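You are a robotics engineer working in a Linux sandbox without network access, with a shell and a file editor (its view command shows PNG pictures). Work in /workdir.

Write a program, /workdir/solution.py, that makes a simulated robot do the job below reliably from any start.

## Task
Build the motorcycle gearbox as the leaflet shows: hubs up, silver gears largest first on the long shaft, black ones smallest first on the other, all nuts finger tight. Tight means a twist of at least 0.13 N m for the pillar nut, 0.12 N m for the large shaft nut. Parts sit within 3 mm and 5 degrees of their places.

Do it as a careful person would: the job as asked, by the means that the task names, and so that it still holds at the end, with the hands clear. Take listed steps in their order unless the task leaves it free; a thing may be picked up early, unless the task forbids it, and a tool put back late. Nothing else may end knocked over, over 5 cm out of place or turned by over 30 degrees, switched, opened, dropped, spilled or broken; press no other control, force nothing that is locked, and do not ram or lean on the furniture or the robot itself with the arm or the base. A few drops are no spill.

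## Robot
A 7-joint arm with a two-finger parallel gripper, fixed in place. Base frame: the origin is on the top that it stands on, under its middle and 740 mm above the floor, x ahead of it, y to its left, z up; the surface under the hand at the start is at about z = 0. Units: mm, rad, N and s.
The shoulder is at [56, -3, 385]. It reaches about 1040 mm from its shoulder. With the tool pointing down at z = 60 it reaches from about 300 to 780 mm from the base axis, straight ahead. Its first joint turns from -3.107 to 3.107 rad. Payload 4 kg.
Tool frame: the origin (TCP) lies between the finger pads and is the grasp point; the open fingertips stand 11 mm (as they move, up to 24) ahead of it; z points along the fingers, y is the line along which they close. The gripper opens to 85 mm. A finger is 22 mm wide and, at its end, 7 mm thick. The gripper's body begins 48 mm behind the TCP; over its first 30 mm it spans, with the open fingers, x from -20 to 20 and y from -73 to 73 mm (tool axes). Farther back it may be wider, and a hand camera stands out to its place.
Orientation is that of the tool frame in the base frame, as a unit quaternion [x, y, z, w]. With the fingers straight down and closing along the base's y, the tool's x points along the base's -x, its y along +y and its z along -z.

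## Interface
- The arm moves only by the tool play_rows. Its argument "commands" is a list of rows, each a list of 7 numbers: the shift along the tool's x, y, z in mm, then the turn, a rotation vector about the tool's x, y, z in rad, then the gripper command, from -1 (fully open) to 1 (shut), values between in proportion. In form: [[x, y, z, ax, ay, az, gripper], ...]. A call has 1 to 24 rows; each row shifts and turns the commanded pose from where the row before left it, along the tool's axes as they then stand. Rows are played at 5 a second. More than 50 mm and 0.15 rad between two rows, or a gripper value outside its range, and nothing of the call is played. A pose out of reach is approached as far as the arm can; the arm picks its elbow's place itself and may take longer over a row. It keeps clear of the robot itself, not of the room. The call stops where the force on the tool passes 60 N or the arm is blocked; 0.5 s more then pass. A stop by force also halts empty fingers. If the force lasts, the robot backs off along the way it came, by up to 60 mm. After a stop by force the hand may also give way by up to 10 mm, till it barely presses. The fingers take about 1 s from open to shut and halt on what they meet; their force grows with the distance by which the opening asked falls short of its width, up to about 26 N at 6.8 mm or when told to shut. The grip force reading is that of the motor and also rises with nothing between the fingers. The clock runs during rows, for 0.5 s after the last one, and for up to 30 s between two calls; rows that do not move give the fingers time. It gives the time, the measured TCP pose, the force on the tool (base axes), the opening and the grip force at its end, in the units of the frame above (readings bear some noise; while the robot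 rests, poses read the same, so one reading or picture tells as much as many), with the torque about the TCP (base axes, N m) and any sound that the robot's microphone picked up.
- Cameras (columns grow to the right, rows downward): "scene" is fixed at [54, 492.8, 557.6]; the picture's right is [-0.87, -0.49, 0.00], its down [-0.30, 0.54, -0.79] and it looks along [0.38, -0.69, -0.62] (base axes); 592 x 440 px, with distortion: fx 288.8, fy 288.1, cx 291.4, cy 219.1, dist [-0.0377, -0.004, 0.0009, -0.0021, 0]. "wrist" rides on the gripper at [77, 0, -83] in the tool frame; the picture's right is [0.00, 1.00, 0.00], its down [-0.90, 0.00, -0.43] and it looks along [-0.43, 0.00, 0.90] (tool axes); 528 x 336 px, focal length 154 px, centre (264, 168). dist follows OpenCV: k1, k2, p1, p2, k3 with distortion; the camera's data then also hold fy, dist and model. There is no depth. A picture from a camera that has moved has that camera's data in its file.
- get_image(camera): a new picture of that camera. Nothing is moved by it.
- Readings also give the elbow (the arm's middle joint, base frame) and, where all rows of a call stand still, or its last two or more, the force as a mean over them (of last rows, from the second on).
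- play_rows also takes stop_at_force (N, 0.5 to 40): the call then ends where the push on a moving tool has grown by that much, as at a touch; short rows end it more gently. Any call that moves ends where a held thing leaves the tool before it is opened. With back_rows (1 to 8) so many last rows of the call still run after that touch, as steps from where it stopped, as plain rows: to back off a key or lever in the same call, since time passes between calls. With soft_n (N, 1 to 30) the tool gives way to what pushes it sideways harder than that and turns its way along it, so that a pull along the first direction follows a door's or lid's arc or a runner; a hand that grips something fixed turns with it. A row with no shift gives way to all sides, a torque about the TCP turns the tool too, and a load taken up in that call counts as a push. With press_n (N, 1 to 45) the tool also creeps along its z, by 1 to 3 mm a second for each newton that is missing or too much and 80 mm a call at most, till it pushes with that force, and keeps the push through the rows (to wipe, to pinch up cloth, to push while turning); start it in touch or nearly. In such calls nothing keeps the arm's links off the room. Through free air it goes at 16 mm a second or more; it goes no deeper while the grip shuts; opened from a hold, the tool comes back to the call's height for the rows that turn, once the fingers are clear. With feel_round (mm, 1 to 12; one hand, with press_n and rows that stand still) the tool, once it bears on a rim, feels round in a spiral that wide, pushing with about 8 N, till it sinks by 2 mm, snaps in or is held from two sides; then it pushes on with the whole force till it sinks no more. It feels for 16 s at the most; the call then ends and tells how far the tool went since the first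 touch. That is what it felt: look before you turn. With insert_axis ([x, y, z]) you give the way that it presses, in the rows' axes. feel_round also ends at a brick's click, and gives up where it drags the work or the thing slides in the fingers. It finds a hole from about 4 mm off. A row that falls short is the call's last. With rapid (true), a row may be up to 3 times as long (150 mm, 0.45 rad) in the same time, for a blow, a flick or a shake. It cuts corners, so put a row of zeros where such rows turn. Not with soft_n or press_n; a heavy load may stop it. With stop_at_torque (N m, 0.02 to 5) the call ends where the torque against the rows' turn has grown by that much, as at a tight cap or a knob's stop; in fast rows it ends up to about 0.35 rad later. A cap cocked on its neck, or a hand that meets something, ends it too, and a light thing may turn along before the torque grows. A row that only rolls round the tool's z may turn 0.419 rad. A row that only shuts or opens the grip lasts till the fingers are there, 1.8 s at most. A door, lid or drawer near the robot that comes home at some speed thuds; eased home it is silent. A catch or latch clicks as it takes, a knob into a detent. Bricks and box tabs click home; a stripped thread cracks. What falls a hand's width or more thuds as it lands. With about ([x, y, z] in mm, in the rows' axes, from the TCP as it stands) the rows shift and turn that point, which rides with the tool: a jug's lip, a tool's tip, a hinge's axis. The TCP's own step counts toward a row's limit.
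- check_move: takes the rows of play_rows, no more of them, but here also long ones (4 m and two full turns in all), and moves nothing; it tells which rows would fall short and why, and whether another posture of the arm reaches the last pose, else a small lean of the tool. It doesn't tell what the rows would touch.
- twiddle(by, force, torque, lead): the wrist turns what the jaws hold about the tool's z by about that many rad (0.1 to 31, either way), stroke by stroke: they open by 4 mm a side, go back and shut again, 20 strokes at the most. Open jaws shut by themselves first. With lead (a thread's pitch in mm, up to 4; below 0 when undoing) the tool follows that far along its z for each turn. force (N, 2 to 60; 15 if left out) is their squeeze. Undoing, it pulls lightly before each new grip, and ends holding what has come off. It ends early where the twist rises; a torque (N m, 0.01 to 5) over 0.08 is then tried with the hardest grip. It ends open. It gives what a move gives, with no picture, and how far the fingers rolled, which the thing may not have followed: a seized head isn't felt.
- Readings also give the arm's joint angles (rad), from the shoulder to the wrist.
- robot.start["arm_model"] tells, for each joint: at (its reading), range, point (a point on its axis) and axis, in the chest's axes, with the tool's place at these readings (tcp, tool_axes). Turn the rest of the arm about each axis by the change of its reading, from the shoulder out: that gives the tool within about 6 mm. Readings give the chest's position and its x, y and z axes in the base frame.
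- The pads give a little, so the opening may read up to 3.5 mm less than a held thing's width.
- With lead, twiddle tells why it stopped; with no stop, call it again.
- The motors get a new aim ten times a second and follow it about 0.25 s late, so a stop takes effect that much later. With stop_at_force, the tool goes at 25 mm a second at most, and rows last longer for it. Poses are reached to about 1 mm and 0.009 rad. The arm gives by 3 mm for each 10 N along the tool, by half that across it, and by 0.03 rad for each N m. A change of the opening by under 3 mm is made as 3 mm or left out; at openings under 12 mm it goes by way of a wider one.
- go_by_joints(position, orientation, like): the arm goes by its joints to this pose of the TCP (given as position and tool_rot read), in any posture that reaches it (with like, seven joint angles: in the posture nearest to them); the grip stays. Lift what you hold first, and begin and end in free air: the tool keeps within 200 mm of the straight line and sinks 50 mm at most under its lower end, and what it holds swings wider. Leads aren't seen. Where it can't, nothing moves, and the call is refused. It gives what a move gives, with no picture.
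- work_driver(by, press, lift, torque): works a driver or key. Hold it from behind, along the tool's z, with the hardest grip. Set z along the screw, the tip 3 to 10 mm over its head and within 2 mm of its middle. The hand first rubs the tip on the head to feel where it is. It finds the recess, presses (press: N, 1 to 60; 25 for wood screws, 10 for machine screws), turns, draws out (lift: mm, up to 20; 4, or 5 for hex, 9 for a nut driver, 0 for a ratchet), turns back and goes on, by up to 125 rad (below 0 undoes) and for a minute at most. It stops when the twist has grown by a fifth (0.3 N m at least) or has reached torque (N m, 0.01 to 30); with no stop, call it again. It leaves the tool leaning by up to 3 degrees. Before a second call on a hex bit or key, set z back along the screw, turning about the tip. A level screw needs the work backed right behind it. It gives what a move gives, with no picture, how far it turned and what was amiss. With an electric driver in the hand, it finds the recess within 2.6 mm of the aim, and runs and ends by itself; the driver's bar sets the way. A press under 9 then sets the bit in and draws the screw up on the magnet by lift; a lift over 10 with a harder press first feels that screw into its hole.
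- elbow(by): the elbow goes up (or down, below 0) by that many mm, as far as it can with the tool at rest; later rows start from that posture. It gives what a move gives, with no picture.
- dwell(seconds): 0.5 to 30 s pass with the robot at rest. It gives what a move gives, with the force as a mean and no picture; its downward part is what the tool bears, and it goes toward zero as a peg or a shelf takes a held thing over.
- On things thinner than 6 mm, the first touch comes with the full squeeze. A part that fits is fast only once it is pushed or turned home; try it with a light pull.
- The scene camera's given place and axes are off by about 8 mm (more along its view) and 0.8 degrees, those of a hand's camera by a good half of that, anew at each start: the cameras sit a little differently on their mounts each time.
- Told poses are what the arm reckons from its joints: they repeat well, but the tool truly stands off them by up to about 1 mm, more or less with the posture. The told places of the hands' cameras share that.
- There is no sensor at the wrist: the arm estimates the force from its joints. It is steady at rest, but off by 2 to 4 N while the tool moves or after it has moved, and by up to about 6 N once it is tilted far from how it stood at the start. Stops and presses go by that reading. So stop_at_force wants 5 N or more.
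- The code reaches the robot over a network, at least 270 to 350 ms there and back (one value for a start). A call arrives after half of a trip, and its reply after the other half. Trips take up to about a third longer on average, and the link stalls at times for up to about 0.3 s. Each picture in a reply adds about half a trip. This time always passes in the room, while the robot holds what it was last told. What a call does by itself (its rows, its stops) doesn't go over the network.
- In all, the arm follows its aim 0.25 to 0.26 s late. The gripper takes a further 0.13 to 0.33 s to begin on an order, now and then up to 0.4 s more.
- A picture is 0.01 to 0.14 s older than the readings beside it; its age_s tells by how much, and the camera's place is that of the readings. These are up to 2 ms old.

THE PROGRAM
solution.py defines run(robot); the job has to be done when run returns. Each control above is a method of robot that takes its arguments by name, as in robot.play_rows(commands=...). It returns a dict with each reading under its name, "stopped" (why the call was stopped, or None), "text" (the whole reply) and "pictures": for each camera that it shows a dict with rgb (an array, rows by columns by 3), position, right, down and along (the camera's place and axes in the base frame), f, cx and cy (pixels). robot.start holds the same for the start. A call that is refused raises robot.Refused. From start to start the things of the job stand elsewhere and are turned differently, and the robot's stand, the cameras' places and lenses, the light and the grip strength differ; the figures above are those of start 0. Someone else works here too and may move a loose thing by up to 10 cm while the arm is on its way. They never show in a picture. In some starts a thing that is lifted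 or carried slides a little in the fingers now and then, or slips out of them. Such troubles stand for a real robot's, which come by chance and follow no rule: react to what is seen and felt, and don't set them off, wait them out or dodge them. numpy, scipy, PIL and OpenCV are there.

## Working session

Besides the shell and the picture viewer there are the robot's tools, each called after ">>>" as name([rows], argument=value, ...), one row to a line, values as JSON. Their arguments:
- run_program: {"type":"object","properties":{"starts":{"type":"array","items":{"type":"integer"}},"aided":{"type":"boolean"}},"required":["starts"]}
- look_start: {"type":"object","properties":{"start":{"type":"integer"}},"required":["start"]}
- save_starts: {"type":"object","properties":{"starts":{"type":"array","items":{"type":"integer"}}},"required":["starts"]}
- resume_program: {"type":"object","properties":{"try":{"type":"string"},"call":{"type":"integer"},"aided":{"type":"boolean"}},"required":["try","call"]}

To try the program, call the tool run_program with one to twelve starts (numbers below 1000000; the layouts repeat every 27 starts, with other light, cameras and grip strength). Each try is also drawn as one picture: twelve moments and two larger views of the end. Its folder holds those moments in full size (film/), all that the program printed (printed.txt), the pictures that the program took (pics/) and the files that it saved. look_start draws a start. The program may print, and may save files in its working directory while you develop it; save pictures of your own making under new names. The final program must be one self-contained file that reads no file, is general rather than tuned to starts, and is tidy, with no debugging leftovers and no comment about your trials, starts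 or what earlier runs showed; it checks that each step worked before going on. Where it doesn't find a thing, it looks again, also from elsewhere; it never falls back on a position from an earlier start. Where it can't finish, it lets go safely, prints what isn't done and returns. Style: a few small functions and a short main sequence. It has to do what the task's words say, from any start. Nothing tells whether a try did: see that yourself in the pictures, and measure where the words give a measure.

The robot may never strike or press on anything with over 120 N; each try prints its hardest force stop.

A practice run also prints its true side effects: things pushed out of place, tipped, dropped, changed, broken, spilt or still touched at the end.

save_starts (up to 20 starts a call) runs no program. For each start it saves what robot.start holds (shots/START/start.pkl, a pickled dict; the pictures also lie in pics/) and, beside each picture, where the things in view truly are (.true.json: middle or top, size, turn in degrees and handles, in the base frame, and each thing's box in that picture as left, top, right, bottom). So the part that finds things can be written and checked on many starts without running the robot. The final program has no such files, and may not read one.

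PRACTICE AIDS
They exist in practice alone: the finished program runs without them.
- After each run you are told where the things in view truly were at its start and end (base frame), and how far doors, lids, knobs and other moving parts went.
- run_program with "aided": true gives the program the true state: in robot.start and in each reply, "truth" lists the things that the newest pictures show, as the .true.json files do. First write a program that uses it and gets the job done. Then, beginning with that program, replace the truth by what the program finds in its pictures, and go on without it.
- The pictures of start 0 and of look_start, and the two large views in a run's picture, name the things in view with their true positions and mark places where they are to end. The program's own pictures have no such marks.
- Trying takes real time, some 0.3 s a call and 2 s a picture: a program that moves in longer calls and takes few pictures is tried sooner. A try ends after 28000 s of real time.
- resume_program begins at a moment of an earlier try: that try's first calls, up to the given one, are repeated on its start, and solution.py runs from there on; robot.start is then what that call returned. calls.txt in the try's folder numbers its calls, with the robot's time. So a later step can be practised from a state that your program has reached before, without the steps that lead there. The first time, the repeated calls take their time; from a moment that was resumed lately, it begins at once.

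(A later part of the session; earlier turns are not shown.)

>>> run_program(starts=[363,364,365,366,367,368,369,370,371,373,374,375])

```text
start 363: the program ran to its end; ended at 1422 s after 570 calls; force stops 0; side effects: none; picture: runs/035_start363/film.png
truly, at the start (base frame, mm): largest silver gear middle [389.0, 410.0, 9.0], turned 31.0 degrees; smallest black gear middle [-74.0, 341.0, 9.0], turned -164.0 degrees; large silver gear middle [776.0, 202.0, 9.0], turned -72.0 degrees; small black gear middle [58.0, 434.0, 9.0], turned -177.0 degrees; small silver gear middle [378.0, 104.0, 9.0], turned -110.0 degrees; large black gear middle [221.0, 232.0, 9.0], turned 163.0 degrees; smallest silver gear middle [851.0, 227.0, 9.0], turned 69.0 degrees; largest black gear middle [182.0, 93.0, 9.0], turned -78.0 degrees; pillar sleeve middle [292.0, 365.0, 38.0], turned 29.0 degrees; red shaft bearing middle [567.0, 321.0, 5.0], turned -26.0 degrees; pillar sleeve middle [134.0, 247.0, 9.0], turned -6.0 degrees; red shaft bearing middle [652.0, 395.0, 5.0], turned -76.0 degrees; bearing bridge middle [179.0, 314.0, 6.0], turned 2.0 degrees; front sprocket middle [686.0, 473.0, 8.0], turned -86.0 degrees; pillar nut middle [266.0, 411.0, 6.0], turned 24.0 degrees; pillar nut middle [740.0, 267.0, 6.0], turned 141.0 degrees
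truly, at the end (base frame, mm): largest silver gear middle [421.0, 250.0, 32.0], turned 33.0 degrees; large silver gear middle [421.0, 250.0, 50.0], turned -51.0 degrees; small silver gear middle [421.0, 250.0, 68.0], turned -97.0 degrees; large black gear middle [379.0, 250.0, 68.0], turned 116.0 degrees; largest black gear middle [379.0, 250.0, 86.0], turned -119.0 degrees; pillar sleeve middle [470.0, 250.0, 58.0], turned -1.0 degrees; pillar sleeve middle [330.0, 250.0, 58.0], turned -44.0 degrees; red shaft bearing middle [379.0, 250.0, 104.0], turned -64.0 degrees; bearing bridge middle [400.0, 250.0, 102.0], turned 0.0 degrees; front sprocket middle [421.0, 250.0, 117.0], turned -90.0 degrees; pillar nut middle [470.0, 250.0, 113.0], turned -5.0 degrees; pillar nut middle [330.0, 250.0, 113.0], turned 128.0 degrees; large shaft nut middle [421.0, 250.0, 131.0], turned -31.0 degrees; leaflet middle [392.0, 581.0, 133.0], turned -4.0 degrees
The gearbox is built.

start 364: the program ran to its end; ended at 1456 s after 572 calls; force stops 0; side effects: none; picture: runs/035_start364/film.png
truly, at the start (base frame, mm): largest silver gear middle [519.0, 8.0, 9.0], turned -163.0 degrees; smallest black gear middle [436.0, 72.0, 9.0], turned -43.0 degrees; large silver gear middle [407.0, -217.0, 9.0], turned 116.0 degrees; small black gear middle [374.0, 157.0, 9.0], turned -81.0 degrees; small silver gear middle [830.0, -156.0, 9.0], turned 11.0 degrees; large black gear middle [151.0, -88.0, 9.0], turned 21.0 degrees; smallest silver gear middle [537.0, -145.0, 9.0], turned -78.0 degrees; largest black gear middle [137.0, 267.0, 9.0], turned -98.0 degrees; pillar sleeve middle [159.0, 112.0, 38.0], turned -58.0 degrees; red shaft bearing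 middle [787.0, -284.0, 5.0], turned 1.0 degrees; pillar sleeve middle [301.0, 349.0, 38.0], turned 30.0 degrees; red shaft bearing middle [604.0, -300.0, 5.0], turned -159.0 degrees; bearing bridge middle [253.0, 234.0, 6.0], turned 42.0 degrees; front sprocket middle [718.0, -120.0, 8.0], turned -79.0 degrees; pillar nut middle [401.0, 320.0, 6.0], turned -84.0 degrees; pillar nut middle [604.0, -201.0, 6.0], turned 71.0 degrees
truly, at the end (base frame, mm): largest silver gear middle [404.0, -50.0, 32.0], turned 91.0 degrees; smallest black gear middle [374.0, -21.0, 32.0], turned -38.0 degrees; large silver gear middle [404.0, -50.0, 50.0], turned 140.0 degrees; small black gear middle [374.0, -20.0, 50.0], turned -153.0 degrees; small silver gear middle [404.0, -50.0, 68.0], turned 162.0 degrees; large black gear middle [374.0, -21.0, 68.0], turned 151.0 degrees; largest black gear middle [374.0, -20.0, 86.0], turned -40.0 degrees; pillar sleeve middle [339.0, 15.0, 58.0], turned -88.0 degrees; red shaft bearing middle [374.0, -20.0, 104.0], turned -134.0 degrees; bearing bridge middle [389.0, -35.0, 102.0], turned -45.0 degrees; front sprocket middle [404.0, -50.0, 117.0], turned -67.0 degrees; pillar nut middle [339.0, 14.0, 113.0], turned 123.0 degrees; pillar nut middle [438.0, -85.0, 113.0], turned 51.0 degrees; large shaft nut middle [404.0, -50.0, 131.0], turned -150.0 degrees; leaflet middle [651.0, 171.0, 133.0], turned -45.0 degrees
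The gearbox is built.

start 365: the program ran to its end; ended at 1512 s after 609 calls; force stops 0; side effects: none; picture: runs/035_start365/film.png
truly, at the start (base frame, mm): largest silver gear middle [321.0, 402.0, 9.0], turned 100.0 degrees; smallest black gear middle [31.0, 537.0, 9.0], turned -20.0 degrees; large silver gear middle [652.0, 476.0, 9.0], turned 153.0 degrees; small black gear middle [65.0, 477.0, 9.0], turned 38.0 degrees; small silver gear middle [458.0, 349.0, 9.0], turned -15.0 degrees; large black gear middle [-107.0, 442.0, 9.0], turned 160.0 degrees; smallest silver gear middle [706.0, 320.0, 9.0], turned -44.0 degrees; largest black gear middle [259.0, 126.0, 9.0], turned 60.0 degrees; pillar sleeve middle [123.0, 273.0, 50.0], turned -68.0 degrees; red shaft bearing middle [470.0, 421.0, 5.0], turned 34.0 degrees; pillar sleeve middle [-21.0, 249.0, 38.0], turned -102.0 degrees; red shaft bearing middle [714.0, 118.0, 5.0], turned 0.0 degrees; bearing bridge middle [173.0, 260.0, 6.0], turned 145.0 degrees; front sprocket middle [806.0, 452.0, 8.0], turned 35.0 degrees; pillar nut middle [119.0, 433.0, 6.0], turned 4.0 degrees; pillar nut middle [792.0, 173.0, 6.0], turned 89.0 degrees
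truly, at the end (base frame, mm): largest silver gear middle [421.0, 250.0, 32.0], turned -23.0 degrees; large silver gear middle [421.0, 250.0, 50.0], turned 156.0 degrees; small silver gear middle [421.0, 250.0, 68.0], turned -22.0 degrees; pillar sleeve middle [330.0, 250.0, 58.0], turned -113.0 degrees; pillar sleeve middle [470.0, 250.0, 58.0], turned -162.0 degrees; red shaft bearing middle [379.0, 250.0, 104.0], turned 46.0 degrees; bearing bridge middle [399.0, 250.0, 102.0], turned 180.0 degrees; front sprocket middle [421.0, 250.0, 117.0], turned 36.0 degrees; pillar nut middle [470.0, 250.0, 113.0], turned -95.0 degrees; pillar nut middle [330.0, 250.0, 113.0], turned 104.0 degrees; large shaft nut middle [421.0, 250.0, 131.0], turned 180.0 degrees; leaflet middle [364.0, 562.0, 133.0], turned -1.0 degrees
The gearbox is built.

start 366: the program ran to its end; ended at 1783 s after 777 calls; force stops 0; side effects: none; picture: runs/035_start366/film.png
truly, at the start (base frame, mm): largest silver gear middle [112.0, -477.0, 9.0], turned 30.0 degrees; smallest black gear middle [736.0, 8.0, 9.0], turned -50.0 degrees; large silver gear middle [-20.0, -244.0, 9.0], turned -161.0 degrees; small black gear middle [301.0, 147.0, 9.0], turned -139.0 degrees; small silver gear middle [128.0, -180.0, 9.0], turned 19.0 degrees; large black gear middle [718.0, 260.0, 9.0], turned 158.0 degrees; smallest silver gear middle [260.0, -254.0, 9.0], turned 126.0 degrees; largest black gear middle [576.0, 178.0, 9.0], turned -59.0 degrees; pillar sleeve middle [431.0, 236.0, 38.0], turned 78.0 degrees; red shaft bearing middle [68.0, -283.0, 5.0], turned 114.0 degrees; pillar sleeve middle [609.0, 231.0, 38.0], turned -37.0 degrees; red shaft bearing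 middle [108.0, -344.0, 5.0], turned 131.0 degrees; bearing bridge middle [385.0, -144.0, 6.0], turned -137.0 degrees; front sprocket middle [187.0, -389.0, 8.0], turned 21.0 degrees; pillar nut middle [392.0, 193.0, 6.0], turned 118.0 degrees; pillar nut middle [270.0, -180.0, 6.0], turned 145.0 degrees
truly, at the end (base frame, mm): largest silver gear middle [268.0, -85.0, 32.0], turned -176.0 degrees; smallest black gear middle [298.0, -56.0, 32.0], turned -137.0 degrees; large silver gear middle [268.0, -85.0, 50.0], turned -63.0 degrees; small black gear middle [298.0, -56.0, 50.0], turned -130.0 degrees; small silver gear middle [268.0, -85.0, 68.0], turned 103.0 degrees; large black gear middle [298.0, -56.0, 68.0], turned 96.0 degrees; largest black gear middle [298.0, -56.0, 86.0], turned -79.0 degrees; pillar sleeve middle [332.0, -21.0, 58.0], turned 63.0 degrees; pillar sleeve middle [233.0, -120.0, 58.0], turned -66.0 degrees; red shaft bearing middle [298.0, -56.0, 104.0], turned -148.0 degrees; bearing bridge middle [283.0, -71.0, 102.0], turned -135.0 degrees; front sprocket middle [268.0, -86.0, 117.0], turned 179.0 degrees; pillar nut middle [233.0, -120.0, 113.0], turned 169.0 degrees; pillar nut middle [332.0, -21.0, 113.0], turned -177.0 degrees; large shaft nut middle [268.0, -85.0, 131.0], turned 60.0 degrees; leaflet middle [537.0, -243.0, 133.0], turned -127.0 degrees
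The gearbox is built.

start 367: the program ran to its end; ended at 1633 s after 653 calls; force stops 0; side effects: none; picture: runs/035_start367/film.png
truly, at the start (base frame, mm): largest silver gear middle [242.0, -147.0, 9.0], turned -172.0 degrees; smallest black gear middle [402.0, -206.0, 9.0], turned 126.0 degrees; large silver gear middle [496.0, -53.0, 9.0], turned 12.0 degrees; small black gear middle [679.0, -384.0, 9.0], turned 55.0 degrees; small silver gear middle [500.0, -332.0, 9.0], turned -56.0 degrees; large black gear middle [892.0, -486.0, 9.0], turned 57.0 degrees; smallest silver gear middle [190.0, -231.0, 9.0], turned -125.0 degrees; largest black gear middle [987.0, -44.0, 9.0], turned -113.0 degrees; pillar sleeve middle [910.0, -191.0, 38.0], turned 90.0 degrees; red shaft bearing middle [168.0, -327.0, 5.0], turned 161.0 degrees; pillar sleeve middle [863.0, -175.0, 38.0], turned -42.0 degrees; red shaft bearing middle [326.0, -220.0, 5.0], turned -147.0 degrees; bearing bridge middle [716.0, -297.0, 6.0], turned 12.0 degrees; front sprocket middle [338.0, -346.0, 8.0], turned 73.0 degrees; pillar nut middle [590.0, -89.0, 6.0], turned -179.0 degrees; pillar nut middle [342.0, -147.0, 6.0], turned -78.0 degrees
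truly, at the end (base frame, mm): largest silver gear middle [529.0, -200.0, 32.0], turned 169.0 degrees; smallest black gear middle [571.0, -200.0, 32.0], turned 165.0 degrees; large silver gear middle [529.0, -200.0, 50.0], turned -11.0 degrees; small black gear middle [571.0, -200.0, 50.0], turned -16.0 degrees; small silver gear middle [529.0, -200.0, 68.0], turned -133.0 degrees; large black gear middle [571.0, -200.0, 68.0], turned 11.0 degrees; smallest silver gear middle [529.0, -200.0, 86.0], turned -95.0 degrees; largest black gear middle [571.0, -200.0, 86.0], turned -103.0 degrees; pillar sleeve middle [620.0, -200.0, 58.0], turned -62.0 degrees; red shaft bearing middle [571.0, -200.0, 104.0], turned -138.0 degrees; pillar sleeve middle [480.0, -200.0, 58.0], turned -56.0 degrees; bearing bridge middle [550.0, -200.0, 102.0], turned 0.0 degrees; front sprocket middle [529.0, -200.0, 117.0], turned 92.0 degrees; pillar nut middle [620.0, -200.0, 113.0], turned 153.0 degrees; pillar nut middle [480.0, -200.0, 113.0], turned -106.0 degrees; large shaft nut middle [529.0, -200.0, 131.0], turned 60.0 degrees
The gearbox is built.

start 368: the program ran to its end; ended at 3520 s after 1451 calls; force stops 0; side effects: none; picture: runs/035_start368/film.png
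truly, at the start (base frame, mm): largest silver gear middle [567.0, -148.0, 9.0], turned 25.0 degrees; smallest black gear middle [210.0, -4.0, 9.0], turned -156.0 degrees; large silver gear middle [567.0, 28.0, 9.0], turned -40.0 degrees; small black gear middle [65.0, 348.0, 9.0], turned -40.0 degrees; small silver gear middle [632.0, -54.0, 9.0], turned -7.0 degrees; large black gear middle [246.0, -67.0, 9.0], turned 125.0 degrees; smallest silver gear middle [515.0, -377.0, 9.0], turned -117.0 degrees; largest black gear middle [360.0, 366.0, 9.0], turned 178.0 degrees; pillar sleeve middle [348.0, 253.0, 38.0], turned -130.0 degrees; red shaft bearing middle [771.0, -310.0, 5.0], turned 7.0 degrees; pillar sleeve middle [120.0, 327.0, 38.0], turned 141.0 degrees; red shaft bearing middle [713.0, -102.0, 5.0], turned 86.0 degrees; bearing bridge middle [401.0, 130.0, 6.0], turned -55.0 degrees; front sprocket middle [506.0, -24.0, 8.0], turned -53.0 degrees; pillar nut middle [286.0, 150.0, 6.0], turned -69.0 degrees; pillar nut middle [642.0, -310.0, 6.0], turned -141.0 degrees
truly, at the end (base frame, mm): largest silver gear middle [404.0, -50.0, 32.0], turned -123.0 degrees; large silver gear middle [404.0, -50.0, 50.0], turned -63.0 degrees; small silver gear middle [404.0, -50.0, 68.0], turned -14.0 degrees; large black gear middle [374.0, -20.0, 68.0], turned -124.0 degrees; smallest silver gear middle [445.0, -68.0, 39.0], turned 176.0 degrees; largest black gear middle [360.0, 366.0, 9.0], turned 178.0 degrees; pillar sleeve middle [348.0, 253.0, 38.0], turned -130.0 degrees; red shaft bearing middle [771.0, -310.0, 5.0], turned 7.0 degrees; pillar sleeve middle [120.0, 327.0, 38.0], turned 141.0 degrees; red shaft bearing middle [713.0, -102.0,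 5.0], turned 86.0 degrees; bearing bridge middle [401.0, 130.0, 6.0], turned -55.0 degrees; front sprocket middle [506.0, -24.0, 8.0], turned -53.0 degrees; pillar nut middle [286.0, 150.0, 6.0], turned -69.0 degrees; pillar nut middle [642.0, -310.0, 6.0], turned -141.0 degrees; large shaft nut middle [435.0, -339.0, 6.0], turned 113.0 degrees; shim kit box middle [1018.0, -113.0, 40.0], turned -65.0 degrees
Stopped: the smallest silver gear is not in sight. Not done: smallest silver gear, largest black gear, pillar sleeve, pillar sleeve, bearing bridge, shaft bearing, shaft bearing, pillar nut, pillar nut, front sprocket, large shaft nut

start 369: the program ran to its end; ended at 1624 s after 620 calls; force stops 0; side effects: none; picture: runs/035_start369/film.png
truly, at the start (base frame, mm): largest silver gear middle [217.0, -241.0, 9.0], turned -173.0 degrees; smallest black gear middle [539.0, 54.0, 9.0], turned 54.0 degrees; large silver gear middle [230.0, -97.0, 9.0], turned 31.0 degrees; small black gear middle [425.0, 336.0, 9.0], turned 165.0 degrees; small silver gear middle [288.0, -19.0, 9.0], turned -125.0 degrees; large black gear middle [620.0, 23.0, 9.0], turned 29.0 degrees; smallest silver gear middle [372.0, -44.0, 9.0], turned 8.0 degrees; largest black gear middle [369.0, 292.0, 9.0], turned -50.0 degrees; pillar sleeve middle [925.0, 335.0, 9.0], turned 42.0 degrees; red shaft bearing middle [488.0, -57.0, 5.0], turned 123.0 degrees; pillar sleeve middle [713.0, 88.0, 38.0], turned 126.0 degrees; red shaft bearing middle [584.0, -38.0, 5.0], turned -85.0 degrees; bearing bridge middle [595.0, 321.0, 6.0], turned -48.0 degrees; front sprocket middle [454.0, -266.0, 8.0], turned -61.0 degrees; pillar nut middle [328.0, 132.0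, 6.0], turned 83.0 degrees; pillar nut middle [517.0, -106.0, 6.0], turned -60.0 degrees
truly, at the end (base frame, mm): largest silver gear middle [445.0, 91.0, 32.0], turned -106.0 degrees; large silver gear middle [445.0, 91.0, 50.0], turned 73.0 degrees; small silver gear middle [445.0, 91.0, 68.0], turned 131.0 degrees; red shaft bearing middle [475.0, 121.0, 104.0], turned 139.0 degrees; pillar sleeve middle [410.0, 57.0, 58.0], turned -66.0 degrees; bearing bridge middle [460.0, 106.0, 102.0], turned 45.0 degrees; front sprocket middle [444.0, 91.0, 117.0], turned 136.0 degrees; pillar nut middle [509.0, 156.0, 113.0], turned 38.0 degrees; pillar nut middle [410.0, 57.0, 113.0], turned 158.0 degrees; large shaft nut middle [445.0, 91.0, 131.0], turned 104.0 degrees; leaflet middle [711.0, -119.0, 133.0], turned -137.0 degrees
The gearbox is built.

start 370: the program ran to its end; ended at 1527 s after 644 calls; force stops 0; side effects: none; picture: runs/035_start370/film.png
truly, at the start (base frame, mm): largest silver gear middle [348.0, -244.0, 9.0], turned -42.0 degrees; smallest black gear middle [472.0, 10.0, 9.0], turned 151.0 degrees; large silver gear middle [204.0, -354.0, 9.0], turned 157.0 degrees; small black gear middle [469.0, 94.0, 9.0], turned 42.0 degrees; small silver gear middle [108.0, -293.0, 9.0], turned -13.0 degrees; large black gear middle [369.0, 216.0, 9.0], turned 97.0 degrees; smallest silver gear middle [31.0, -247.0, 9.0], turned 113.0 degrees; largest black gear middle [666.0, 262.0, 9.0], turned -168.0 degrees; pillar sleeve middle [527.0, -17.0, 50.0], turned 67.0 degrees; red shaft bearing middle [342.0, -138.0, 5.0], turned -50.0 degrees; pillar sleeve middle [454.0, 71.0, 10.0], turned 47.0 degrees; red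 shaft bearing middle [409.0, -107.0, 5.0], turned -158.0 degrees; bearing bridge middle [575.0, 26.0, 6.0], turned 48.0 degrees; front sprocket middle [90.0, -426.0, 8.0], turned -105.0 degrees; pillar nut middle [425.0, 273.0, 6.0], turned 123.0 degrees; pillar nut middle [164.0, -206.0, 6.0], turned -45.0 degrees
truly, at the end (base frame, mm): largest silver gear middle [303.0, -50.0, 32.0], turned 60.0 degrees; large silver gear middle [303.0, -50.0, 50.0], turned -137.0 degrees; small silver gear middle [303.0, -50.0, 68.0], turned 80.0 degrees; large black gear middle [333.0, -21.0, 68.0], turned 88.0 degrees; largest black gear middle [333.0, -21.0, 86.0], turned -170.0 degrees; pillar sleeve middle [269.0, -85.0, 58.0], turned 67.0 degrees; red shaft bearing middle [333.0, -21.0, 104.0], turned 2.0 degrees; pillar sleeve middle [367.0, 14.0, 58.0], turned 12.0 degrees; bearing bridge middle [318.0, -36.0, 102.0], turned 45.0 degrees; front sprocket middle [303.0, -50.0, 117.0], turned -67.0 degrees; pillar nut middle [269.0, -85.0, 113.0], turned 151.0 degrees; pillar nut middle [368.0, 14.0, 113.0], turned 2.0 degrees; large shaft nut middle [303.0, -50.0, 131.0], turned 164.0 degrees; leaflet middle [553.0, -279.0, 133.0], turned -140.0 degrees
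The gearbox is built.

start 371: the program ran to its end; ended at 1959 s after 849 calls; force stops 0; side effects: none; picture: runs/035_start371/film.png
truly, at the start (base frame, mm): largest silver gear middle [594.0, -161.0, 9.0], turned 38.0 degrees; smallest black gear middle [169.0, 109.0, 9.0], turned -60.0 degrees; large silver gear middle [695.0, -368.0, 9.0], turned 132.0 degrees; small black gear middle [153.0, 472.0, 9.0], turned -13.0 degrees; small silver gear middle [499.0, 107.0, 9.0], turned 117.0 degrees; large black gear middle [328.0, 289.0, 9.0], turned -42.0 degrees; smallest silver gear middle [455.0, -337.0, 9.0], turned 54.0 degrees; largest black gear middle [53.0, 267.0, 9.0], turned 131.0 degrees; pillar sleeve middle [262.0, 380.0, 38.0], turned -135.0 degrees; red shaft bearing middle [803.0, -207.0, 5.0], turned 142.0 degrees; pillar sleeve middle [348.0, 263.0, 10.0], turned -67.0 degrees; red shaft bearing middle [707.0, -259.0, 5.0], turned 162.0 degrees; bearing bridge middle [296.0, 192.0, 6.0], turned 113.0 degrees; pillar nut middle [226.0, -12.0, 6.0], turned 26.0 degrees; pillar nut middle [503.0, -2.0, 6.0], turned -112.0 degrees; large shaft nut middle [653.0, -236.0, 6.0], turned -29.0 degrees
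truly, at the end (base frame, mm): largest silver gear middle [404.0, -50.0, 32.0], turned -91.0 degrees; smallest black gear middle [374.0, -20.0, 32.0], turned 25.0 degrees; large silver gear middle [404.0, -50.0, 50.0], turned 149.0 degrees; small black gear middle [374.0, -21.0, 50.0], turned -10.0 degrees; large black gear middle [374.0, -21.0, 68.0], turned 173.0 degrees; largest black gear middle [374.0, -20.0, 86.0], turned 24.0 degrees; red shaft bearing middle [374.0, -21.0, 104.0], turned 115.0 degrees; pillar sleeve middle [339.0, 14.0, 58.0], turned -90.0 degrees; bearing bridge middle [389.0, -36.0, 102.0], turned -45.0 degrees; front sprocket middle [404.0, -50.0, 117.0], turned -67.0 degrees; pillar nut middle [339.0, 14.0, 113.0], turned 28.0 degrees; pillar nut middle [438.0, -85.0, 113.0], turned -140.0 degrees; large shaft nut middle [404.0, -50.0, 131.0], turned -21.0 degrees; leaflet middle [608.0, 240.0, 133.0], turned -44.0 degrees
The gearbox is built.

start 373: the program ran to its end; ended at 1614 s after 620 calls; force stops 0; side effects: none; picture: runs/035_start373/film.png
truly, at the start (base frame, mm): largest silver gear middle [278.0, -458.0, 9.0], turned 41.0 degrees; smallest black gear middle [629.0, 47.0, 9.0], turned -114.0 degrees; large silver gear middle [27.0, -208.0, 9.0], turned 132.0 degrees; small black gear middle [327.0, 241.0, 9.0], turned -88.0 degrees; small silver gear middle [83.0, -421.0, 9.0], turned 130.0 degrees; large black gear middle [714.0, 81.0, 9.0], turned 64.0 degrees; smallest silver gear middle [226.0, -258.0, 9.0], turned -44.0 degrees; largest black gear middle [508.0, 109.0, 9.0], turned 124.0 degrees; pillar sleeve middle [552.0, 1.0, 50.0], turned -3.0 degrees; red shaft bearing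 middle [345.0, -173.0, 5.0], turned -4.0 degrees; pillar sleeve middle [397.0, -23.0, 44.0], turned -56.0 degrees; red shaft bearing middle [303.0, -286.0, 5.0], turned -131.0 degrees; bearing bridge middle [524.0, -36.0, 6.0], turned 42.0 degrees; front sprocket middle [174.0, -173.0, 8.0], turned 66.0 degrees; pillar nut middle [337.0, 117.0, 6.0], turned -87.0 degrees; pillar nut middle [119.0, -262.0, 6.0], turned -71.0 degrees
truly, at the end (base frame, mm): largest silver gear middle [303.0, -50.0, 32.0], turned -120.0 degrees; large silver gear middle [303.0, -50.0, 50.0], turned -120.0 degrees; small silver gear middle [303.0, -50.0, 68.0], turned 177.0 degrees; pillar sleeve middle [269.0, -84.0, 58.0], turned -26.0 degrees; red shaft bearing middle [333.0, -21.0, 104.0], turned -79.0 degrees; bearing bridge middle [318.0, -35.0, 102.0], turned 45.0 degrees; front sprocket middle [303.0, -50.0, 117.0], turned 121.0 degrees; pillar nut middle [269.0, -85.0, 113.0], turned -24.0 degrees; pillar nut middle [368.0, 14.0, 113.0], turned -18.0 degrees; large shaft nut middle [303.0, -50.0, 131.0], turned -105.0 degrees; leaflet middle [596.0, -213.0, 133.0], turned -139.0 degrees
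The gearbox is built.

start 374: the program ran to its end; ended at 1409 s after 589 calls; force stops 0; side effects: none; picture: runs/035_start374/film.png
truly, at the start (base frame, mm): largest silver gear middle [294.0, -123.0, 9.0], turned 169.0 degrees; smallest black gear middle [689.0, 383.0, 9.0], turned 38.0 degrees; large silver gear middle [452.0, -37.0, 9.0], turned 151.0 degrees; small black gear middle [422.0, 273.0, 9.0], turned 20.0 degrees; small silver gear middle [701.0, 102.0, 9.0], turned 168.0 degrees; large black gear middle [645.0, 165.0, 9.0], turned -49.0 degrees; smallest silver gear middle [387.0, -202.0, 9.0], turned -143.0 degrees; largest black gear middle [642.0, 331.0, 9.0], turned -98.0 degrees; pillar sleeve middle [742.0, 260.0, 10.0], turned -128.0 degrees; red shaft bearing middle [582.0, 66.0, 5.0], turned -119.0 degrees; pillar sleeve middle [754.0, 423.0, 38.0], turned 44.0 degrees; red shaft bearing middle [290.0, 70.0, 5.0], turned 94.0 degrees; bearing bridge middle [789.0, 208.0, 6.0], turned 49.0 degrees; front sprocket middle [552.0, -55.0, 8.0], turned -130.0 degrees; pillar nut middle [701.0, 451.0, 6.0], turned 108.0 degrees; pillar nut middle [512.0, 10.0, 6.0], turned 110.0 degrees
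truly, at the end (base frame, mm): largest silver gear middle [516.0, 162.0, 32.0], turned -152.0 degrees; large silver gear middle [516.0, 162.0, 50.0], turned 178.0 degrees; small silver gear middle [516.0, 162.0, 68.0], turned -40.0 degrees; pillar sleeve middle [480.0, 128.0, 58.0], turned 29.0 degrees; red shaft bearing middle [545.0, 192.0, 104.0], turned 92.0 degrees; bearing bridge middle [530.0, 177.0, 102.0], turned 45.0 degrees; front sprocket middle [515.0, 162.0, 117.0], turned -155.0 degrees; pillar nut middle [580.0, 227.0, 113.0], turned 71.0 degrees; pillar nut middle [481.0, 127.0, 113.0], turned 89.0 degrees; large shaft nut middle [515.0, 162.0, 131.0], turned 19.0 degrees; leaflet middle [724.0, -113.0, 133.0], turned -131.0 degrees
The gearbox is built.

start 375: the program ran to its end; ended at 1703 s after 777 calls; force stops 0; side effects: none; picture: runs/035_start375/film.png
truly, at the start (base frame, mm): largest silver gear middle [419.0, -189.0, 9.0], turned -129.0 degrees; smallest black gear middle [202.0, 259.0, 9.0], turned 150.0 degrees; large silver gear middle [211.0, -92.0, 9.0], turned -124.0 degrees; small black gear middle [264.0, 499.0, 9.0], turned 11.0 degrees; small silver gear middle [322.0, -208.0, 9.0], turned 80.0 degrees; large black gear middle [270.0, 433.0, 9.0], turned 177.0 degrees; smallest silver gear middle [201.0, -362.0, 9.0], turned 156.0 degrees; largest black gear middle [510.0, 425.0, 9.0], turned 31.0 degrees; pillar sleeve middle [159.0, 411.0, 38.0], turned -99.0 degrees; red shaft bearing middle [384.0, -42.0, 5.0], turned -40.0 degrees; pillar sleeve middle [144.0, 277.0, 38.0], turned 71.0 degrees; red shaft bearing middle [76.0, -258.0, 5.0], turned -51.0 degrees; bearing bridge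 middle [365.0, 278.0, 6.0], turned -85.0 degrees; front sprocket middle [303.0, -84.0, 8.0], turned -3.0 degrees; pillar nut middle [258.0, 264.0, 6.0], turned 61.0 degrees; pillar nut middle [362.0, -293.0, 6.0], turned -74.0 degrees
truly, at the end (base frame, mm): largest silver gear middle [250.0, 79.0, 32.0], turned -22.0 degrees; large silver gear middle [250.0, 79.0, 50.0], turned -40.0 degrees; small silver gear middle [250.0, 79.0, 68.0], turned 176.0 degrees; largest black gear middle [250.0, 121.0, 86.0], turned -57.0 degrees; pillar sleeve middle [250.0, 31.0, 58.0], turned -114.0 degrees; pillar sleeve middle [250.0, 170.0, 58.0], turned 55.0 degrees; red shaft bearing middle [250.0, 121.0, 104.0], turned 68.0 degrees; bearing bridge middle [250.0, 100.0, 102.0], turned -90.0 degrees; front sprocket middle [250.0, 79.0, 117.0], turned 172.0 degrees; pillar nut middle [250.0, 30.0, 113.0], turned 144.0 degrees; pillar nut middle [250.0, 170.0, 113.0], turned -7.0 degrees; large shaft nut middle [250.0, 79.0, 131.0], turned 0.0 degrees; leaflet middle [568.0, 135.0, 133.0], turned -82.0 degrees
The gearbox is built.
```

```bash
cd /workdir; n=$(grep -n "fit smallest silver" runs/035_start368/log.txt | head -1 | cut -d: -f1); sed -n "$n,+60p" runs/035_start368/log.txt | cut -c1-260; for r in runs/035_*; do echo -n "$r: "; grep -E "TROUBLE" $r/log.txt | sed 's/ *TROUBLE //' | sort | uniq -c | tr '\n' ';' | sed 's/  */ /g'; grep -c "left the" $r/log.txt; done
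```

```text
 fit smallest silver gear@21 [call 174 t=466 pic 39]
   look_at [ 514.7 -376.3    0. ] 207.00 0 [call 174 t=466 pic 39]
    travel [ 455.4 -327.2  124. ] h-40l0 [call 174 t=466 pic 39]
  find -> <smallest silver gear [ 514.2 -376.2    0. ] y-16 s128 n16>
  plan -> (gap 47.8 h314 l0 z0.0) (gap 6.5 h345 l0 z77.0)
  take <smallest silver gear [ 514.2 -376.2    0. ] y-16 s128 n16> smallest silver gear (gap 47.8 h314 l0 z0.0) [call 177 t=471 pic 40]
   . 178 1r  p=[ 455.5 -327.1  124.4] F=[ 0.8 -1.4  0. ] Mz=0.18 w=38.7 q3=0.0 
   travel [ 514.2 -376.2  124.8] h-46l0 [call 178 t=474 pic 40]
   . 181 2r  p=[ 514.7 -376.3   74.5] F=[ 0.5 -1.4  0.3] Mz=0.11 w=38.7 q3=0.0 
   . 182 1r {'stop_at_force': 7} p=[ 514.3 -375.6   34.6] F=[ 1.6 -1.6 -0.1] Mz=0.29 w=38.7 q3=0.0 
   . 183 1r  p=[ 514.3 -375.7   34.9] F=[ 1.7 -2.   0.4] Mz=0.31 w=25.5 q3=0.0 
   . 184 2r  p=[ 513.5 -375.4  114.2] F=[ 0.7  0.  -0.5] Mz=0.1 w=25.5 q3=0.0 
  put_on smallest silver gear@21 [ 0.  -0.  34.8] (gap 6.5 h345 l0 z77.0) [call 184 t=483 pic 41]
   travel [403.7 -49.4 199.8] h-15l0 [call 184 t=483 pic 41]
    . 185 0r  p=[410.6 -56.5 199.4] F=[ 1.3 -2.1  1.7] Mz=0.06 w=0.0 q3=-0.0 stopped: the held thing left the tool; the commanded pose is now the measured one q=[-0.161, 0.431, -0.002, 2.105, 0.009, 0.604, -0.124]
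    TROUBLE a move was cut short
 withdraw  [call 185 t=487 pic 41]
  . 186 1r  p=[410.8 -56.7 199.2] F=[ 1.3 -2.1  1.7] Mz=0.04 w=28.8 q3=-0.0 
 fit smallest silver gear@21 [call 186 t=488 pic 41]
   look_at [412. -56.   0.] 320 0 [call 186 t=488 pic 41]
    travel [336.  -43.9 237. ] h-9l0 [call 186 t=488 pic 41]
   look_at [276. 168.   0.] 320 0 [call 188 t=490 pic 42]
    travel [199.7 157.5 237. ] h8l-0 [call 188 t=490 pic 42]
   look_at [ 44. 264.   0.] 320 0 [call 190 t=495 pic 43]
    travel [112.9 229.6 237. ] h153l0 [call 190 t=495 pic 43]
   look_at [236. 424.   0.] 320 0 [call 192 t=502 pic 44]
    travel [206.5 352.9 237. ] h67l0 [call 192 t=502 pic 44]
   look_at [492. 240.   0.] 320 0 [call 194 t=508 pic 45]
    travel [424.7 202.6 237. ] h29l0 [call 194 t=508 pic 45]
   look_at [668.  16.   0.] 320 0 [call 196 t=512 pic 46]
    travel [591.  14. 237.] h2l-0 [call 196 t=512 pic 46]
   look_at [ 628. -256.    0.] 320 0 [call 198 t=515 pic 47]
    travel [ 557.8 -224.4  237. ] h-24l0 [call 198 t=515 pic 47]
   look_at [ 388. -328.    0.] 320 0 [call 200 t=518 pic 48]
    travel [ 333.6 -273.6  237. ] h-45l-0 [call 200 t=518 pic 48]
   look_at [ 556. -504.    0.] 320 0 [call 202 t=522 pic 49]
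    travel [ 502.  -449.1  237. ] h-45l0 [call 202 t=522 pic 49]
   look_at [ 860. -240.    0.] 320 0 [call 204 t=526 pic 50]
    travel [ 808.8 -224.6  219.9] h-17l15 [call 204 t=526 pic 50]
   look_at [868. -40.   0.] 320 0 [call 206 t=530 pic 51]
    travel [759.6 -34.6 198.6] h-3l30 [call 206 t=530 pic 51]
   look_at [ 228. -200.    0.] 320 0 [call 208 t=536 pic 52]
    travel [ 177.1 -139.4  251.4] h-50l-10 [call 208 t=536 pic 52]
   look_at [ 748. -424.    0.] 320 0 [call 211 t=541 pic 53]
    travel [ 702.5 -395.9  219.9] h-32l15 [call 211 t=541 pic 53]
   look_at [ 940. -112.    0.] 320 0 [call 214 t=548 pic 54]
    travel [832.3 -98.3 198.6] h-7l30 [call 214 t=548 pic 54]
   look_at [-76. 240.   0.] 320 0 [call 216 t=552 pic 55]
    travel [ 32.6 239.1 198.6] h180l30 [call 216 t=552 pic 55]
  find -> None
   look_at [-127.8  180.2    0. ] 230 0 [call 220 t=565 pic 56]
    travel [-162.4   39.4  333.7] h76l30 [call 220 t=565 pic 56]
   TROUBLE the smallest silver gear is not in sight
 withdraw  [call 226 t=586 pic 58]
 fit smallest silver gear@21 [call 226 t=586 pic 58]
   look_at [-60. 232.   0.] 320 0 [call 226 t=586 pic 58]
    travel [ 48.4 227.  198.6] h177l30 [call 226 t=586 pic 58]
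   look_at [140. 248.   0.] 320 0 [call 229 t=604 pic 59]
    travel [115.7 172.6 251.4] h72l-10 [call 229 t=604 pic 59]
   look_at [316.  48.   0.] 320 0 [call 231 t=614 pic 60]
    travel [238.2  33.4 251.4] h11l-10 [call 231 t=614 pic 60]
runs/035_start363: 0
runs/035_start364: 0
runs/035_start365:  1 the fingers missed the large silver gear;0
runs/035_start366:  1 the fingers missed the large silver gear;0
runs/035_start367:  1 the fingers missed the largest silver gear;0
runs/035_start368:  3 a move was cut short; 1 the fingers missed the large black gear; 1 the smallest silver gear is no longer where it was; 23 the smallest silver gear is not in sight; 1 the smallest silver gear is out of reach;1
runs/035_start369:  1 the fingers missed the large silver gear; 1 there is no room to fit the pillar sleeve;0
runs/035_start370:  1 a move was cut short;0
runs/035_start371:  1 a move was cut short; 1 the small black gear did not come up; 1 there is no room to fit the pillar sleeve;2
runs/035_start373:  2 a move was cut short; 1 the front sprocket did not come up;2
runs/035_start374:  1 a move was cut short; 1 the fingers missed the small silver gear;1
runs/035_start375: 0
```

View /workdir/runs/035_start368/film.png

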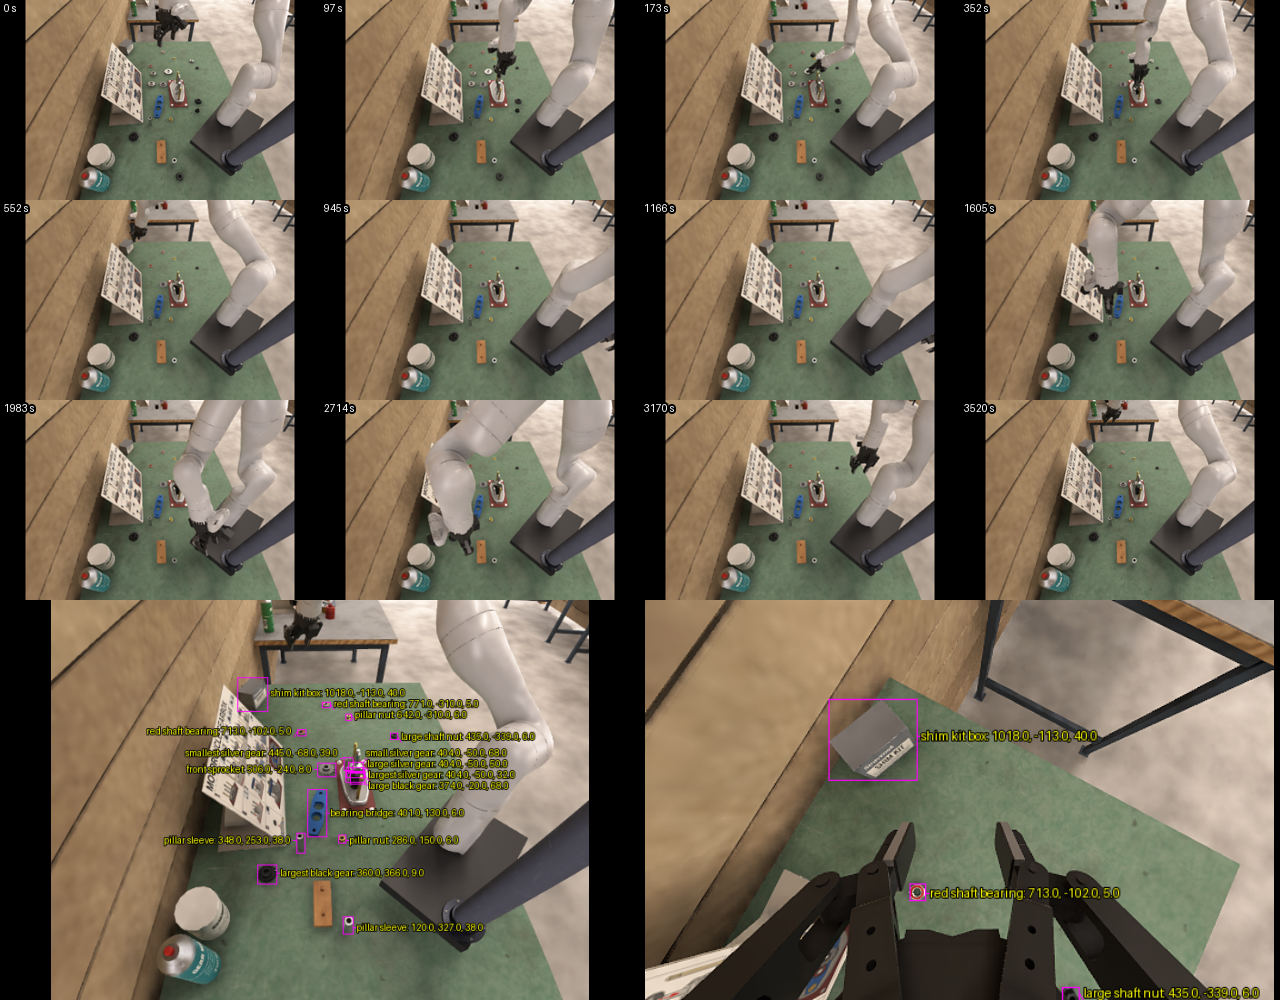

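```bash
cd /workdir; cat tmp/slips.py | head -40; for r in runs/0{19,22,25,26,27,28,31,32,33,35}_*; do [ -f $r/printed.txt ] && grep -H -E "Stopped" $r/printed.txt | cut -c1-130; done; grep -h -B1 "held thing left" runs/0{25,26,27,28,31,32,33,35}_*/log.txt | grep -A1 travel | grep -v '^--' | paste - - | sed 's/F=.*w=/w=/; s/stopped.*//; s/\[call[^]]*\]//; s/  */ /g' | cut -c1-150
```

```text
import re,glob,sys,numpy as np
for f in sorted(glob.glob('/workdir/runs/0%s*/log.txt'%sys.argv[1])):
    L=open(f).read().split('\n'); P=[l for l in L if 'PARTS' in l]
    if not P: continue
    m=re.match(r' *PARTS \[(.*?)\] (\S+)',P[0]); mid=np.array(m[1].split(),float); yaw=np.radians(float(m[2])); part=''
    def rel(p): z=((p[0]-mid[0])+1j*(p[1]-mid[1]))*np.exp(-1j*yaw); return f'({z.real:.0f},{z.imag:.0f})'
    for i,l in enumerate(L):
        if l.startswith(' fit '): part=l[5:l.index('[')]
        if 'left the tool' in l:
            p=np.array(re.search(r'p=\[(.*?)\]',l)[1].split(),float); out=[]; found=''
            for k in L[i+1:]:
                if 'left the tool' in k: out.append('SLIP'); break
                if k.startswith(' DONE'): out.append('ok'); break
                if 'find ->' in k and not found: found=rel(np.array(re.search(r'\[(.*?)\]',k)[1].split(),float))
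                if 'TROUBLE' in k and 'cut short' not in k: out.append(k.split()[-1] if 'missed' not in k else 'miss')
                if k.strip().startswith(('turn_over','check_fall')): out.append(k.split()[0])
            o=' '.join(x for j,x in enumerate(out) if j==0 or out[j-1]!=x)
            print(f[14:17],f[23:26],part[:24],rel(p),f'z{p[2]:.0f}','->',found,o)
runs/022_start136/printed.txt:Stopped: the small black gear is not in sight. Not done: small black gear, small silver gear, large 
runs/022_start142/printed.txt:Stopped: the pillar sleeve is out of reach. Not done: pillar sleeve, bearing bridge, shaft bearing, 
runs/022_start145/printed.txt:Stopped: the pillar sleeve is not in sight. Not done: pillar sleeve, bearing bridge, shaft bearing, 
runs/022_start147/printed.txt:Stopped: the pillar sleeve is not in sight. Not done: pillar sleeve, bearing bridge, shaft bearing, 
runs/022_start151/printed.txt:Stopped: the fingers met something on their way to the large black gear. Not done: large black gear,
runs/022_start153/printed.txt:Stopped: the pillar sleeve is out of reach. Not done: pillar sleeve, bearing bridge, shaft bearing, 
runs/022_start156/printed.txt:Stopped: the large black gear does not go down to its seat. Not done: large black gear, smallest sil
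runs/022_start157/printed.txt:Stopped: the pillar sleeve is not in sight. Not done: pillar sleeve, bearing bridge, shaft bearing, 
runs/022_start159/printed.txt:Stopped: the large shaft nut is not in sight. Not done: large shaft nut
runs/025_start191/printed.txt:Stopped: the bearing bridge is out of reach. Not done: bearing bridge, shaft bearing, shaft bearing,
runs/025_start194/printed.txt:Stopped: the shaft bearing is not in sight. Not done: shaft bearing, pillar nut, pillar nut, front s
runs/025_start197/printed.txt:Stopped: the pillar nut does not get tight. Not done: pillar nut, front sprocket, large shaft nut
runs/025_start204/printed.txt:Stopped: the pillar nut is not in sight. Not done: pillar nut, pillar nut, front sprocket, large sha
runs/025_start206/printed.txt:Stopped: the front sprocket is not in sight. Not done: front sprocket, large shaft nut
runs/025_start208/printed.txt:Stopped: the small black gear is not in sight. Not done: small black gear, small silver gear, large 
runs/025_start209/printed.txt:Stopped: the large black gear is not in sight. Not done: large black gear, smallest silver gear, lar
runs/026_start218/printed.txt:Stopped: the bearing bridge is out of reach. Not done: bearing bridge, shaft bearing, shaft bearing,
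runs/026_start228/printed.txt:Stopped: the pillar nut is not in sight. Not done: pillar nut, front sprocket, large shaft nut
runs/026_start231/printed.txt:Stopped: the pillar nut is not in sight. Not done: pillar nut, pillar nut, front sprocket, large sha
runs/026_start241/printed.txt:Stopped: the large black gear does not go down to its seat. Not done: large black gear, smallest sil
runs/026_start242/printed.txt:Stopped: the fingers missed the pillar nut. Not done: pillar nut, pillar nut, front sprocket, large 
runs/027_start256/printed.txt:Stopped: the smallest black gear is not in sight. Not done: smallest black gear, large silver gear, 
runs/027_start258/printed.txt:Stopped: the large silver gear is not in sight. Not done: large silver gear, small black gear, small
runs/027_start264/printed.txt:Stopped: the bearing bridge does not go down to its seat. Not done: bearing bridge, shaft bearing, s
runs/027_start269/printed.txt:Stopped: the pillar nut is out of reach. Not done: pillar nut, front sprocket, large shaft nut
runs/031_start323/printed.txt:Stopped: the fingers missed the smallest black gear. Not done: smallest black gear, large silver gea
runs/033_start318/printed.txt:Stopped: the robot's own stand leaves no room for the large black gear on its shaft. Not done: large
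runs/033_start322/printed.txt:Stopped: the robot's own stand leaves no room for the large black gear on its shaft. Not done: large
runs/035_start368/printed.txt:Stopped: the smallest silver gear is not in sight. Not done: smallest silver gear, largest black gea
 travel [ 508.4 -153.6 192. ] h-15l-0 	 . 259 0r p=[ 569.9 -221.4 177.7] w=0.0 q3=-0.0 heard: thud 
 travel [248.9 421.5 201.1] h75l8 	 . 141 0r p=[254. 465.5 197.2] w=0.0 q3=-0.0 heard: thud 
 travel [248.8 379.1 190.3] h60l-0 	 . 269 0r p=[348.5 265.1 157.4] w=0.0 q3=0.0 heard: thud 
 travel [ 459.6 -105.8 190.6] h-45l-8 	 . 214 0r p=[401.2 322.2 117.8] w=12.4 q3=0.0 
 travel [372.4 -18.1 202.2] h105l-22 	 . 221 0r p=[226.4 -26.3 196.5] w=0.0 q3=-0.0 heard: thud 
 travel [303.2 -51.4 198. ] h-15l0 	 . 516 0r p=[ 227.1 -392.7 113.3] w=0.0 q3=0.0 
 travel [303.2 -51.4 198. ] h-15l0 	 . 530 0r p=[ 228.1 -396.5 212.4] w=0.0 q3=0.0 
 travel [303.2 -51.4 198. ] h-15l0 	 . 544 0r p=[ 328.4 -201.8 242.4] w=0.0 q3=0.0 heard: thud 
 travel [250. 128.3 201.1] h60l-8 	 . 121 0r p=[260.4 130.5 201.1] w=0.0 q3=0.0 
 travel [250.3 128.2 199.3] h-75l8 	 . 617 0r p=[332.9 -55.9 197.8] w=0.0 q3=0.1 heard: thud 
 travel [381. 252.2 199.8] h0l0 	 . 128 0r p=[164.3 420.9 138.8] w=0.0 q3=-0.0 heard: thud 
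 travel [402.6 -50.1 199.8] h-15l0 	 . 147 0r p=[ 501.5 -201. 166.3] w=0.0 q3=0.0 heard: thud 
 travel [333.1 -21.1 199.8] h30l0 	 . 132 0r p=[370.7 217.7 166.5] w=0.0 q3=-0.0 heard: thud 
 travel [515.8 161.6 194. ] h15l-15 	 . 478 0r p=[235.5 6.3 181.6] w=0.0 q3=-0.0 heard: thud 
 travel [303.2 -49.7 199.8] h-0l0 	 . 126 0r p=[303.4 -49.7 200.1] w=0.0 q3=0.0 heard: thud 
 travel [374.9 -19.3 199.8] h0l0 	 . 77 0r p=[424.1 42.2 143.4] w=0.0 q3=0.0 heard: thud 
 travel [267.2 -84.3 201.8] h15l-15 	 . 101 0r p=[ -24.5 -263.9 194.3] w=0.0 q3=0.0 heard: thud 
 travel [267.2 -84.3 201.8] h15l-15 	 . 115 0r p=[ 216.9 -193.9 202.7] w=0.0 q3=0.0 heard: thud 
 travel [302.3 -50.9 199.8] h0l0 	 . 130 0r p=[ 169.5 -379.5 134.7] w=0.0 q3=0.0 heard: thud 
 travel [ 474.2 -120.9 199.8] h-15l0 	 . 116 0r p=[ 481.8 -219.9 201.4] w=0.0 q3=0.0 heard: thud 
 travel [480.6 50.4 199.8] h-0l0 	 . 203 0r p=[ 438.9 -173.2 114.9] w=0.0 q3=-0.0 
 travel [332.5 -20. 190.3] h0l0 	 . 274 0r p=[ 422.5 -116.7 136.1] w=0.0 q3=-0.0 heard: thud 
 travel [249.5 128.2 201.8] h60l-15 	 . 90 0r p=[358.9 -36.9 196.2] w=0.0 q3=0.0 heard: thud 
 travel [258.4 234.6 227. ] h60l-45 	 . 217 0r p=[445.7 381.2 117.9] w=0.0 q3=0.1 
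 travel [249.5 129. 193.3] h135l8 	 . 767 0r p=[370.2 -52.2 153.6] w=0.0 q3=-0.1 heard: thud 
 travel [403.7 -49.4 199.8] h-15l0 	 . 185 0r p=[410.6 -56.5 199.4] w=0.0 q3=-0.0 
 travel [403. -49.6 199.8] h-15l0 	 . 178 0r p=[432.3 -96.8 188.5] w=0.0 q3=0.0 heard: thud 
 travel [302.2 -49.5 199.3] h-15l-8 	 . 500 0r p=[ 207.8 -214.5 164.6] w=0.0 q3=0.0 heard: thud 
 travel [516.1 163. 198. ] h15l0 	 . 469 0r p=[556. -28.8 127.8] w=0.0 q3=-0.0 
```

```bash
cd /workdir/tmp; python slips.py '2[5-9]' | cut -c1-130; python slips.py '3[0-5]' | cut -c1-130
```

```text
025 189 pillar nut@70  (161,-5) z178 -> (-472,129) ok
025 194 large black gear@-21  (-65,5) z197 -> (112,203) ok
025 194 smallest silver gear@21  (207,31) z115 -> (210,32) up ok
025 194 shaft bearing@21  (270,160) z106 -> (440,109) up SLIP
025 194 shaft bearing@21  (135,100) z157 -> (261,146) ok
025 194 shaft bearing@-21  (76,91) z105 ->  up sight
025 197 pillar nut@70  (72,-18) z134 ->  ok
025 200 bearing bridge@0  (-344,262) z118 -> (-369,264) ok
025 206 smallest black gear@-21  (-121,-108) z196 -> (-128,-109) ok
025 209 small black gear@-21  (-526,192) z115 -> (-457,169) up miss turn_over hub ok
026 218 largest black gear@-21  (-128,-200) z115 -> (-130,-199) up ok
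026 223 front sprocket@21  (316,188) z113 -> (317,188) SLIP
026 223 front sprocket@21  (318,191) z212 -> (321,195) SLIP
026 223 front sprocket@21  (110,124) z242 -> (61,126) ok
026 226 small silver gear@21  (19,10) z201 -> (21,112) ok
026 226 front sprocket@21  (206,82) z198 -> (208,83) ok
026 228 small black gear@-21  (-344,185) z115 -> (-343,187) up SLIP
026 228 small black gear@-21  (-237,169) z139 -> (-266,177) SLIP
026 228 small black gear@-21  (-265,176) z115 -> (-287,177) up ok
026 233 smallest silver gear@21  (198,-37) z166 -> (219,-47) ok
026 234 small silver gear@21  (210,-34) z116 -> (207,-36) up SLIP
026 234 small silver gear@21  (206,-36) z116 -> (207,-35) up ok
026 234 pillar sleeve@-70  (-489,170) z103 -> (-505,152) up sleeve ok
026 235 large black gear@-21  (-217,-142) z166 -> (-216,-141) SLIP
026 235 large black gear@-21  (-217,-141) z115 -> (-216,-134) up ok
026 235 smallest silver gear@21  (330,-30) z127 -> (339,-41) ok
026 239 large shaft nut@21  (329,-89) z182 -> (396,-21) ok
027 245 bearing bridge@0  (-332,233) z103 -> (-352,231) up ok
027 248 smallest black gear@-21  (-323,28) z118 -> (-271,123) up ok
027 251 small silver gear@21  (21,0) z200 -> (-140,206) ok
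027 256 smallest black gear@-21  (-30,78) z143 -> (64,150) miss turn_over miss sight
027 258 large silver gear@21  (355,-79) z194 -> (358,-78) SLIP
027 258 large silver gear@21  (134,42) z203 ->  sight
027 264 bearing bridge@0  (3,-5) z165 ->  
027 265 small silver gear@21  (348,138) z135 -> (371,131) miss ok
027 267 pillar nut@70  (74,-16) z138 ->  ok
028 270 largest silver gear@21  (96,-65) z201 -> (120,-89) ok
030 297 smallest black gear@-21  (324,-108) z206 -> (-474,130) ok
030 298 smallest black gear@-21  (-313,-101) z136 -> (-280,-182) ok
031 310 large silver gear@21  (130,-117) z116 -> (138,-118) up SLIP
031 310 large silver gear@21  (149,-115) z116 -> (148,-115) up ok
031 310 bearing bridge@0  (-288,83) z105 -> (-287,82) up ok
031 311 pillar sleeve@70  (-421,21) z155 -> (-276,23) up ok
031 313 largest silver gear@21  (276,-106) z230 -> (268,-90) ok
031 313 largest black gear@-21  (-408,-153) z125 -> (-412,-166) up SLIP
031 313 largest black gear@-21  (-380,-167) z150 -> (-396,-166) ok
031 317 pillar sleeve@-70  (201,-73) z104 -> (189,-65) up ok
031 323 smallest black gear@-21  (-27,-20) z113 -> (-34,178) miss turn_over gear miss on turn_over upright miss SLIP
031 323 smallest black gear@-21  (-63,-224) z115 -> (-43,-226) gear miss turn_over upright miss turn_over miss
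032 324 smallest silver gear@21  (368,50) z114 -> (364,49) up ok
032 326 bearing bridge@0  (-342,235) z83 -> (-355,235) up ok
032 328 pillar nut@70  (75,-14) z138 ->  ok
032 331 largest silver gear@21  (155,141) z115 -> (157,138) up ok
032 331 shaft bearing@21  (-39,155) z106 -> (336,-31) up ok
032 331 shaft bearing@-21  (-10,185) z106 -> (4,183) up SLIP
032 331 shaft bearing@-21  (-16,132) z136 -> (-14,133) ok
032 334 large silver gear@21  (187,109) z196 -> (186,102) ok
032 334 largest black gear@-21  (-375,-19) z115 -> (-371,-19) up ok
032 334 pillar sleeve@-70  (-231,196) z118 -> (-137,198) ok
032 334 bearing bridge@0  (-212,120) z105 -> (-216,123) up SLIP
032 334 bearing bridge@0  (-209,116) z105 -> (-218,115) up ok
032 334 large shaft nut@21  (202,120) z154 -> (211,122) ok
032 335 bearing bridge@0  (-421,266) z105 -> (-419,269) up ok
032 335 shaft bearing@-21  (289,-158) z106 -> (294,-158) up okTraceback (most recent call last):
  File "/workdir/tmp/slips.py", line 14, in <module>
    if 'find ->' in k and not found: found=rel(np.array(re.search(r'\[(.*?)\]',k)[1].split(),float))
                                                        ~~~~~~~~~~~~~~~~~~~~~~~~~^^^
TypeError: 'NoneType' object is not subscriptable
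```

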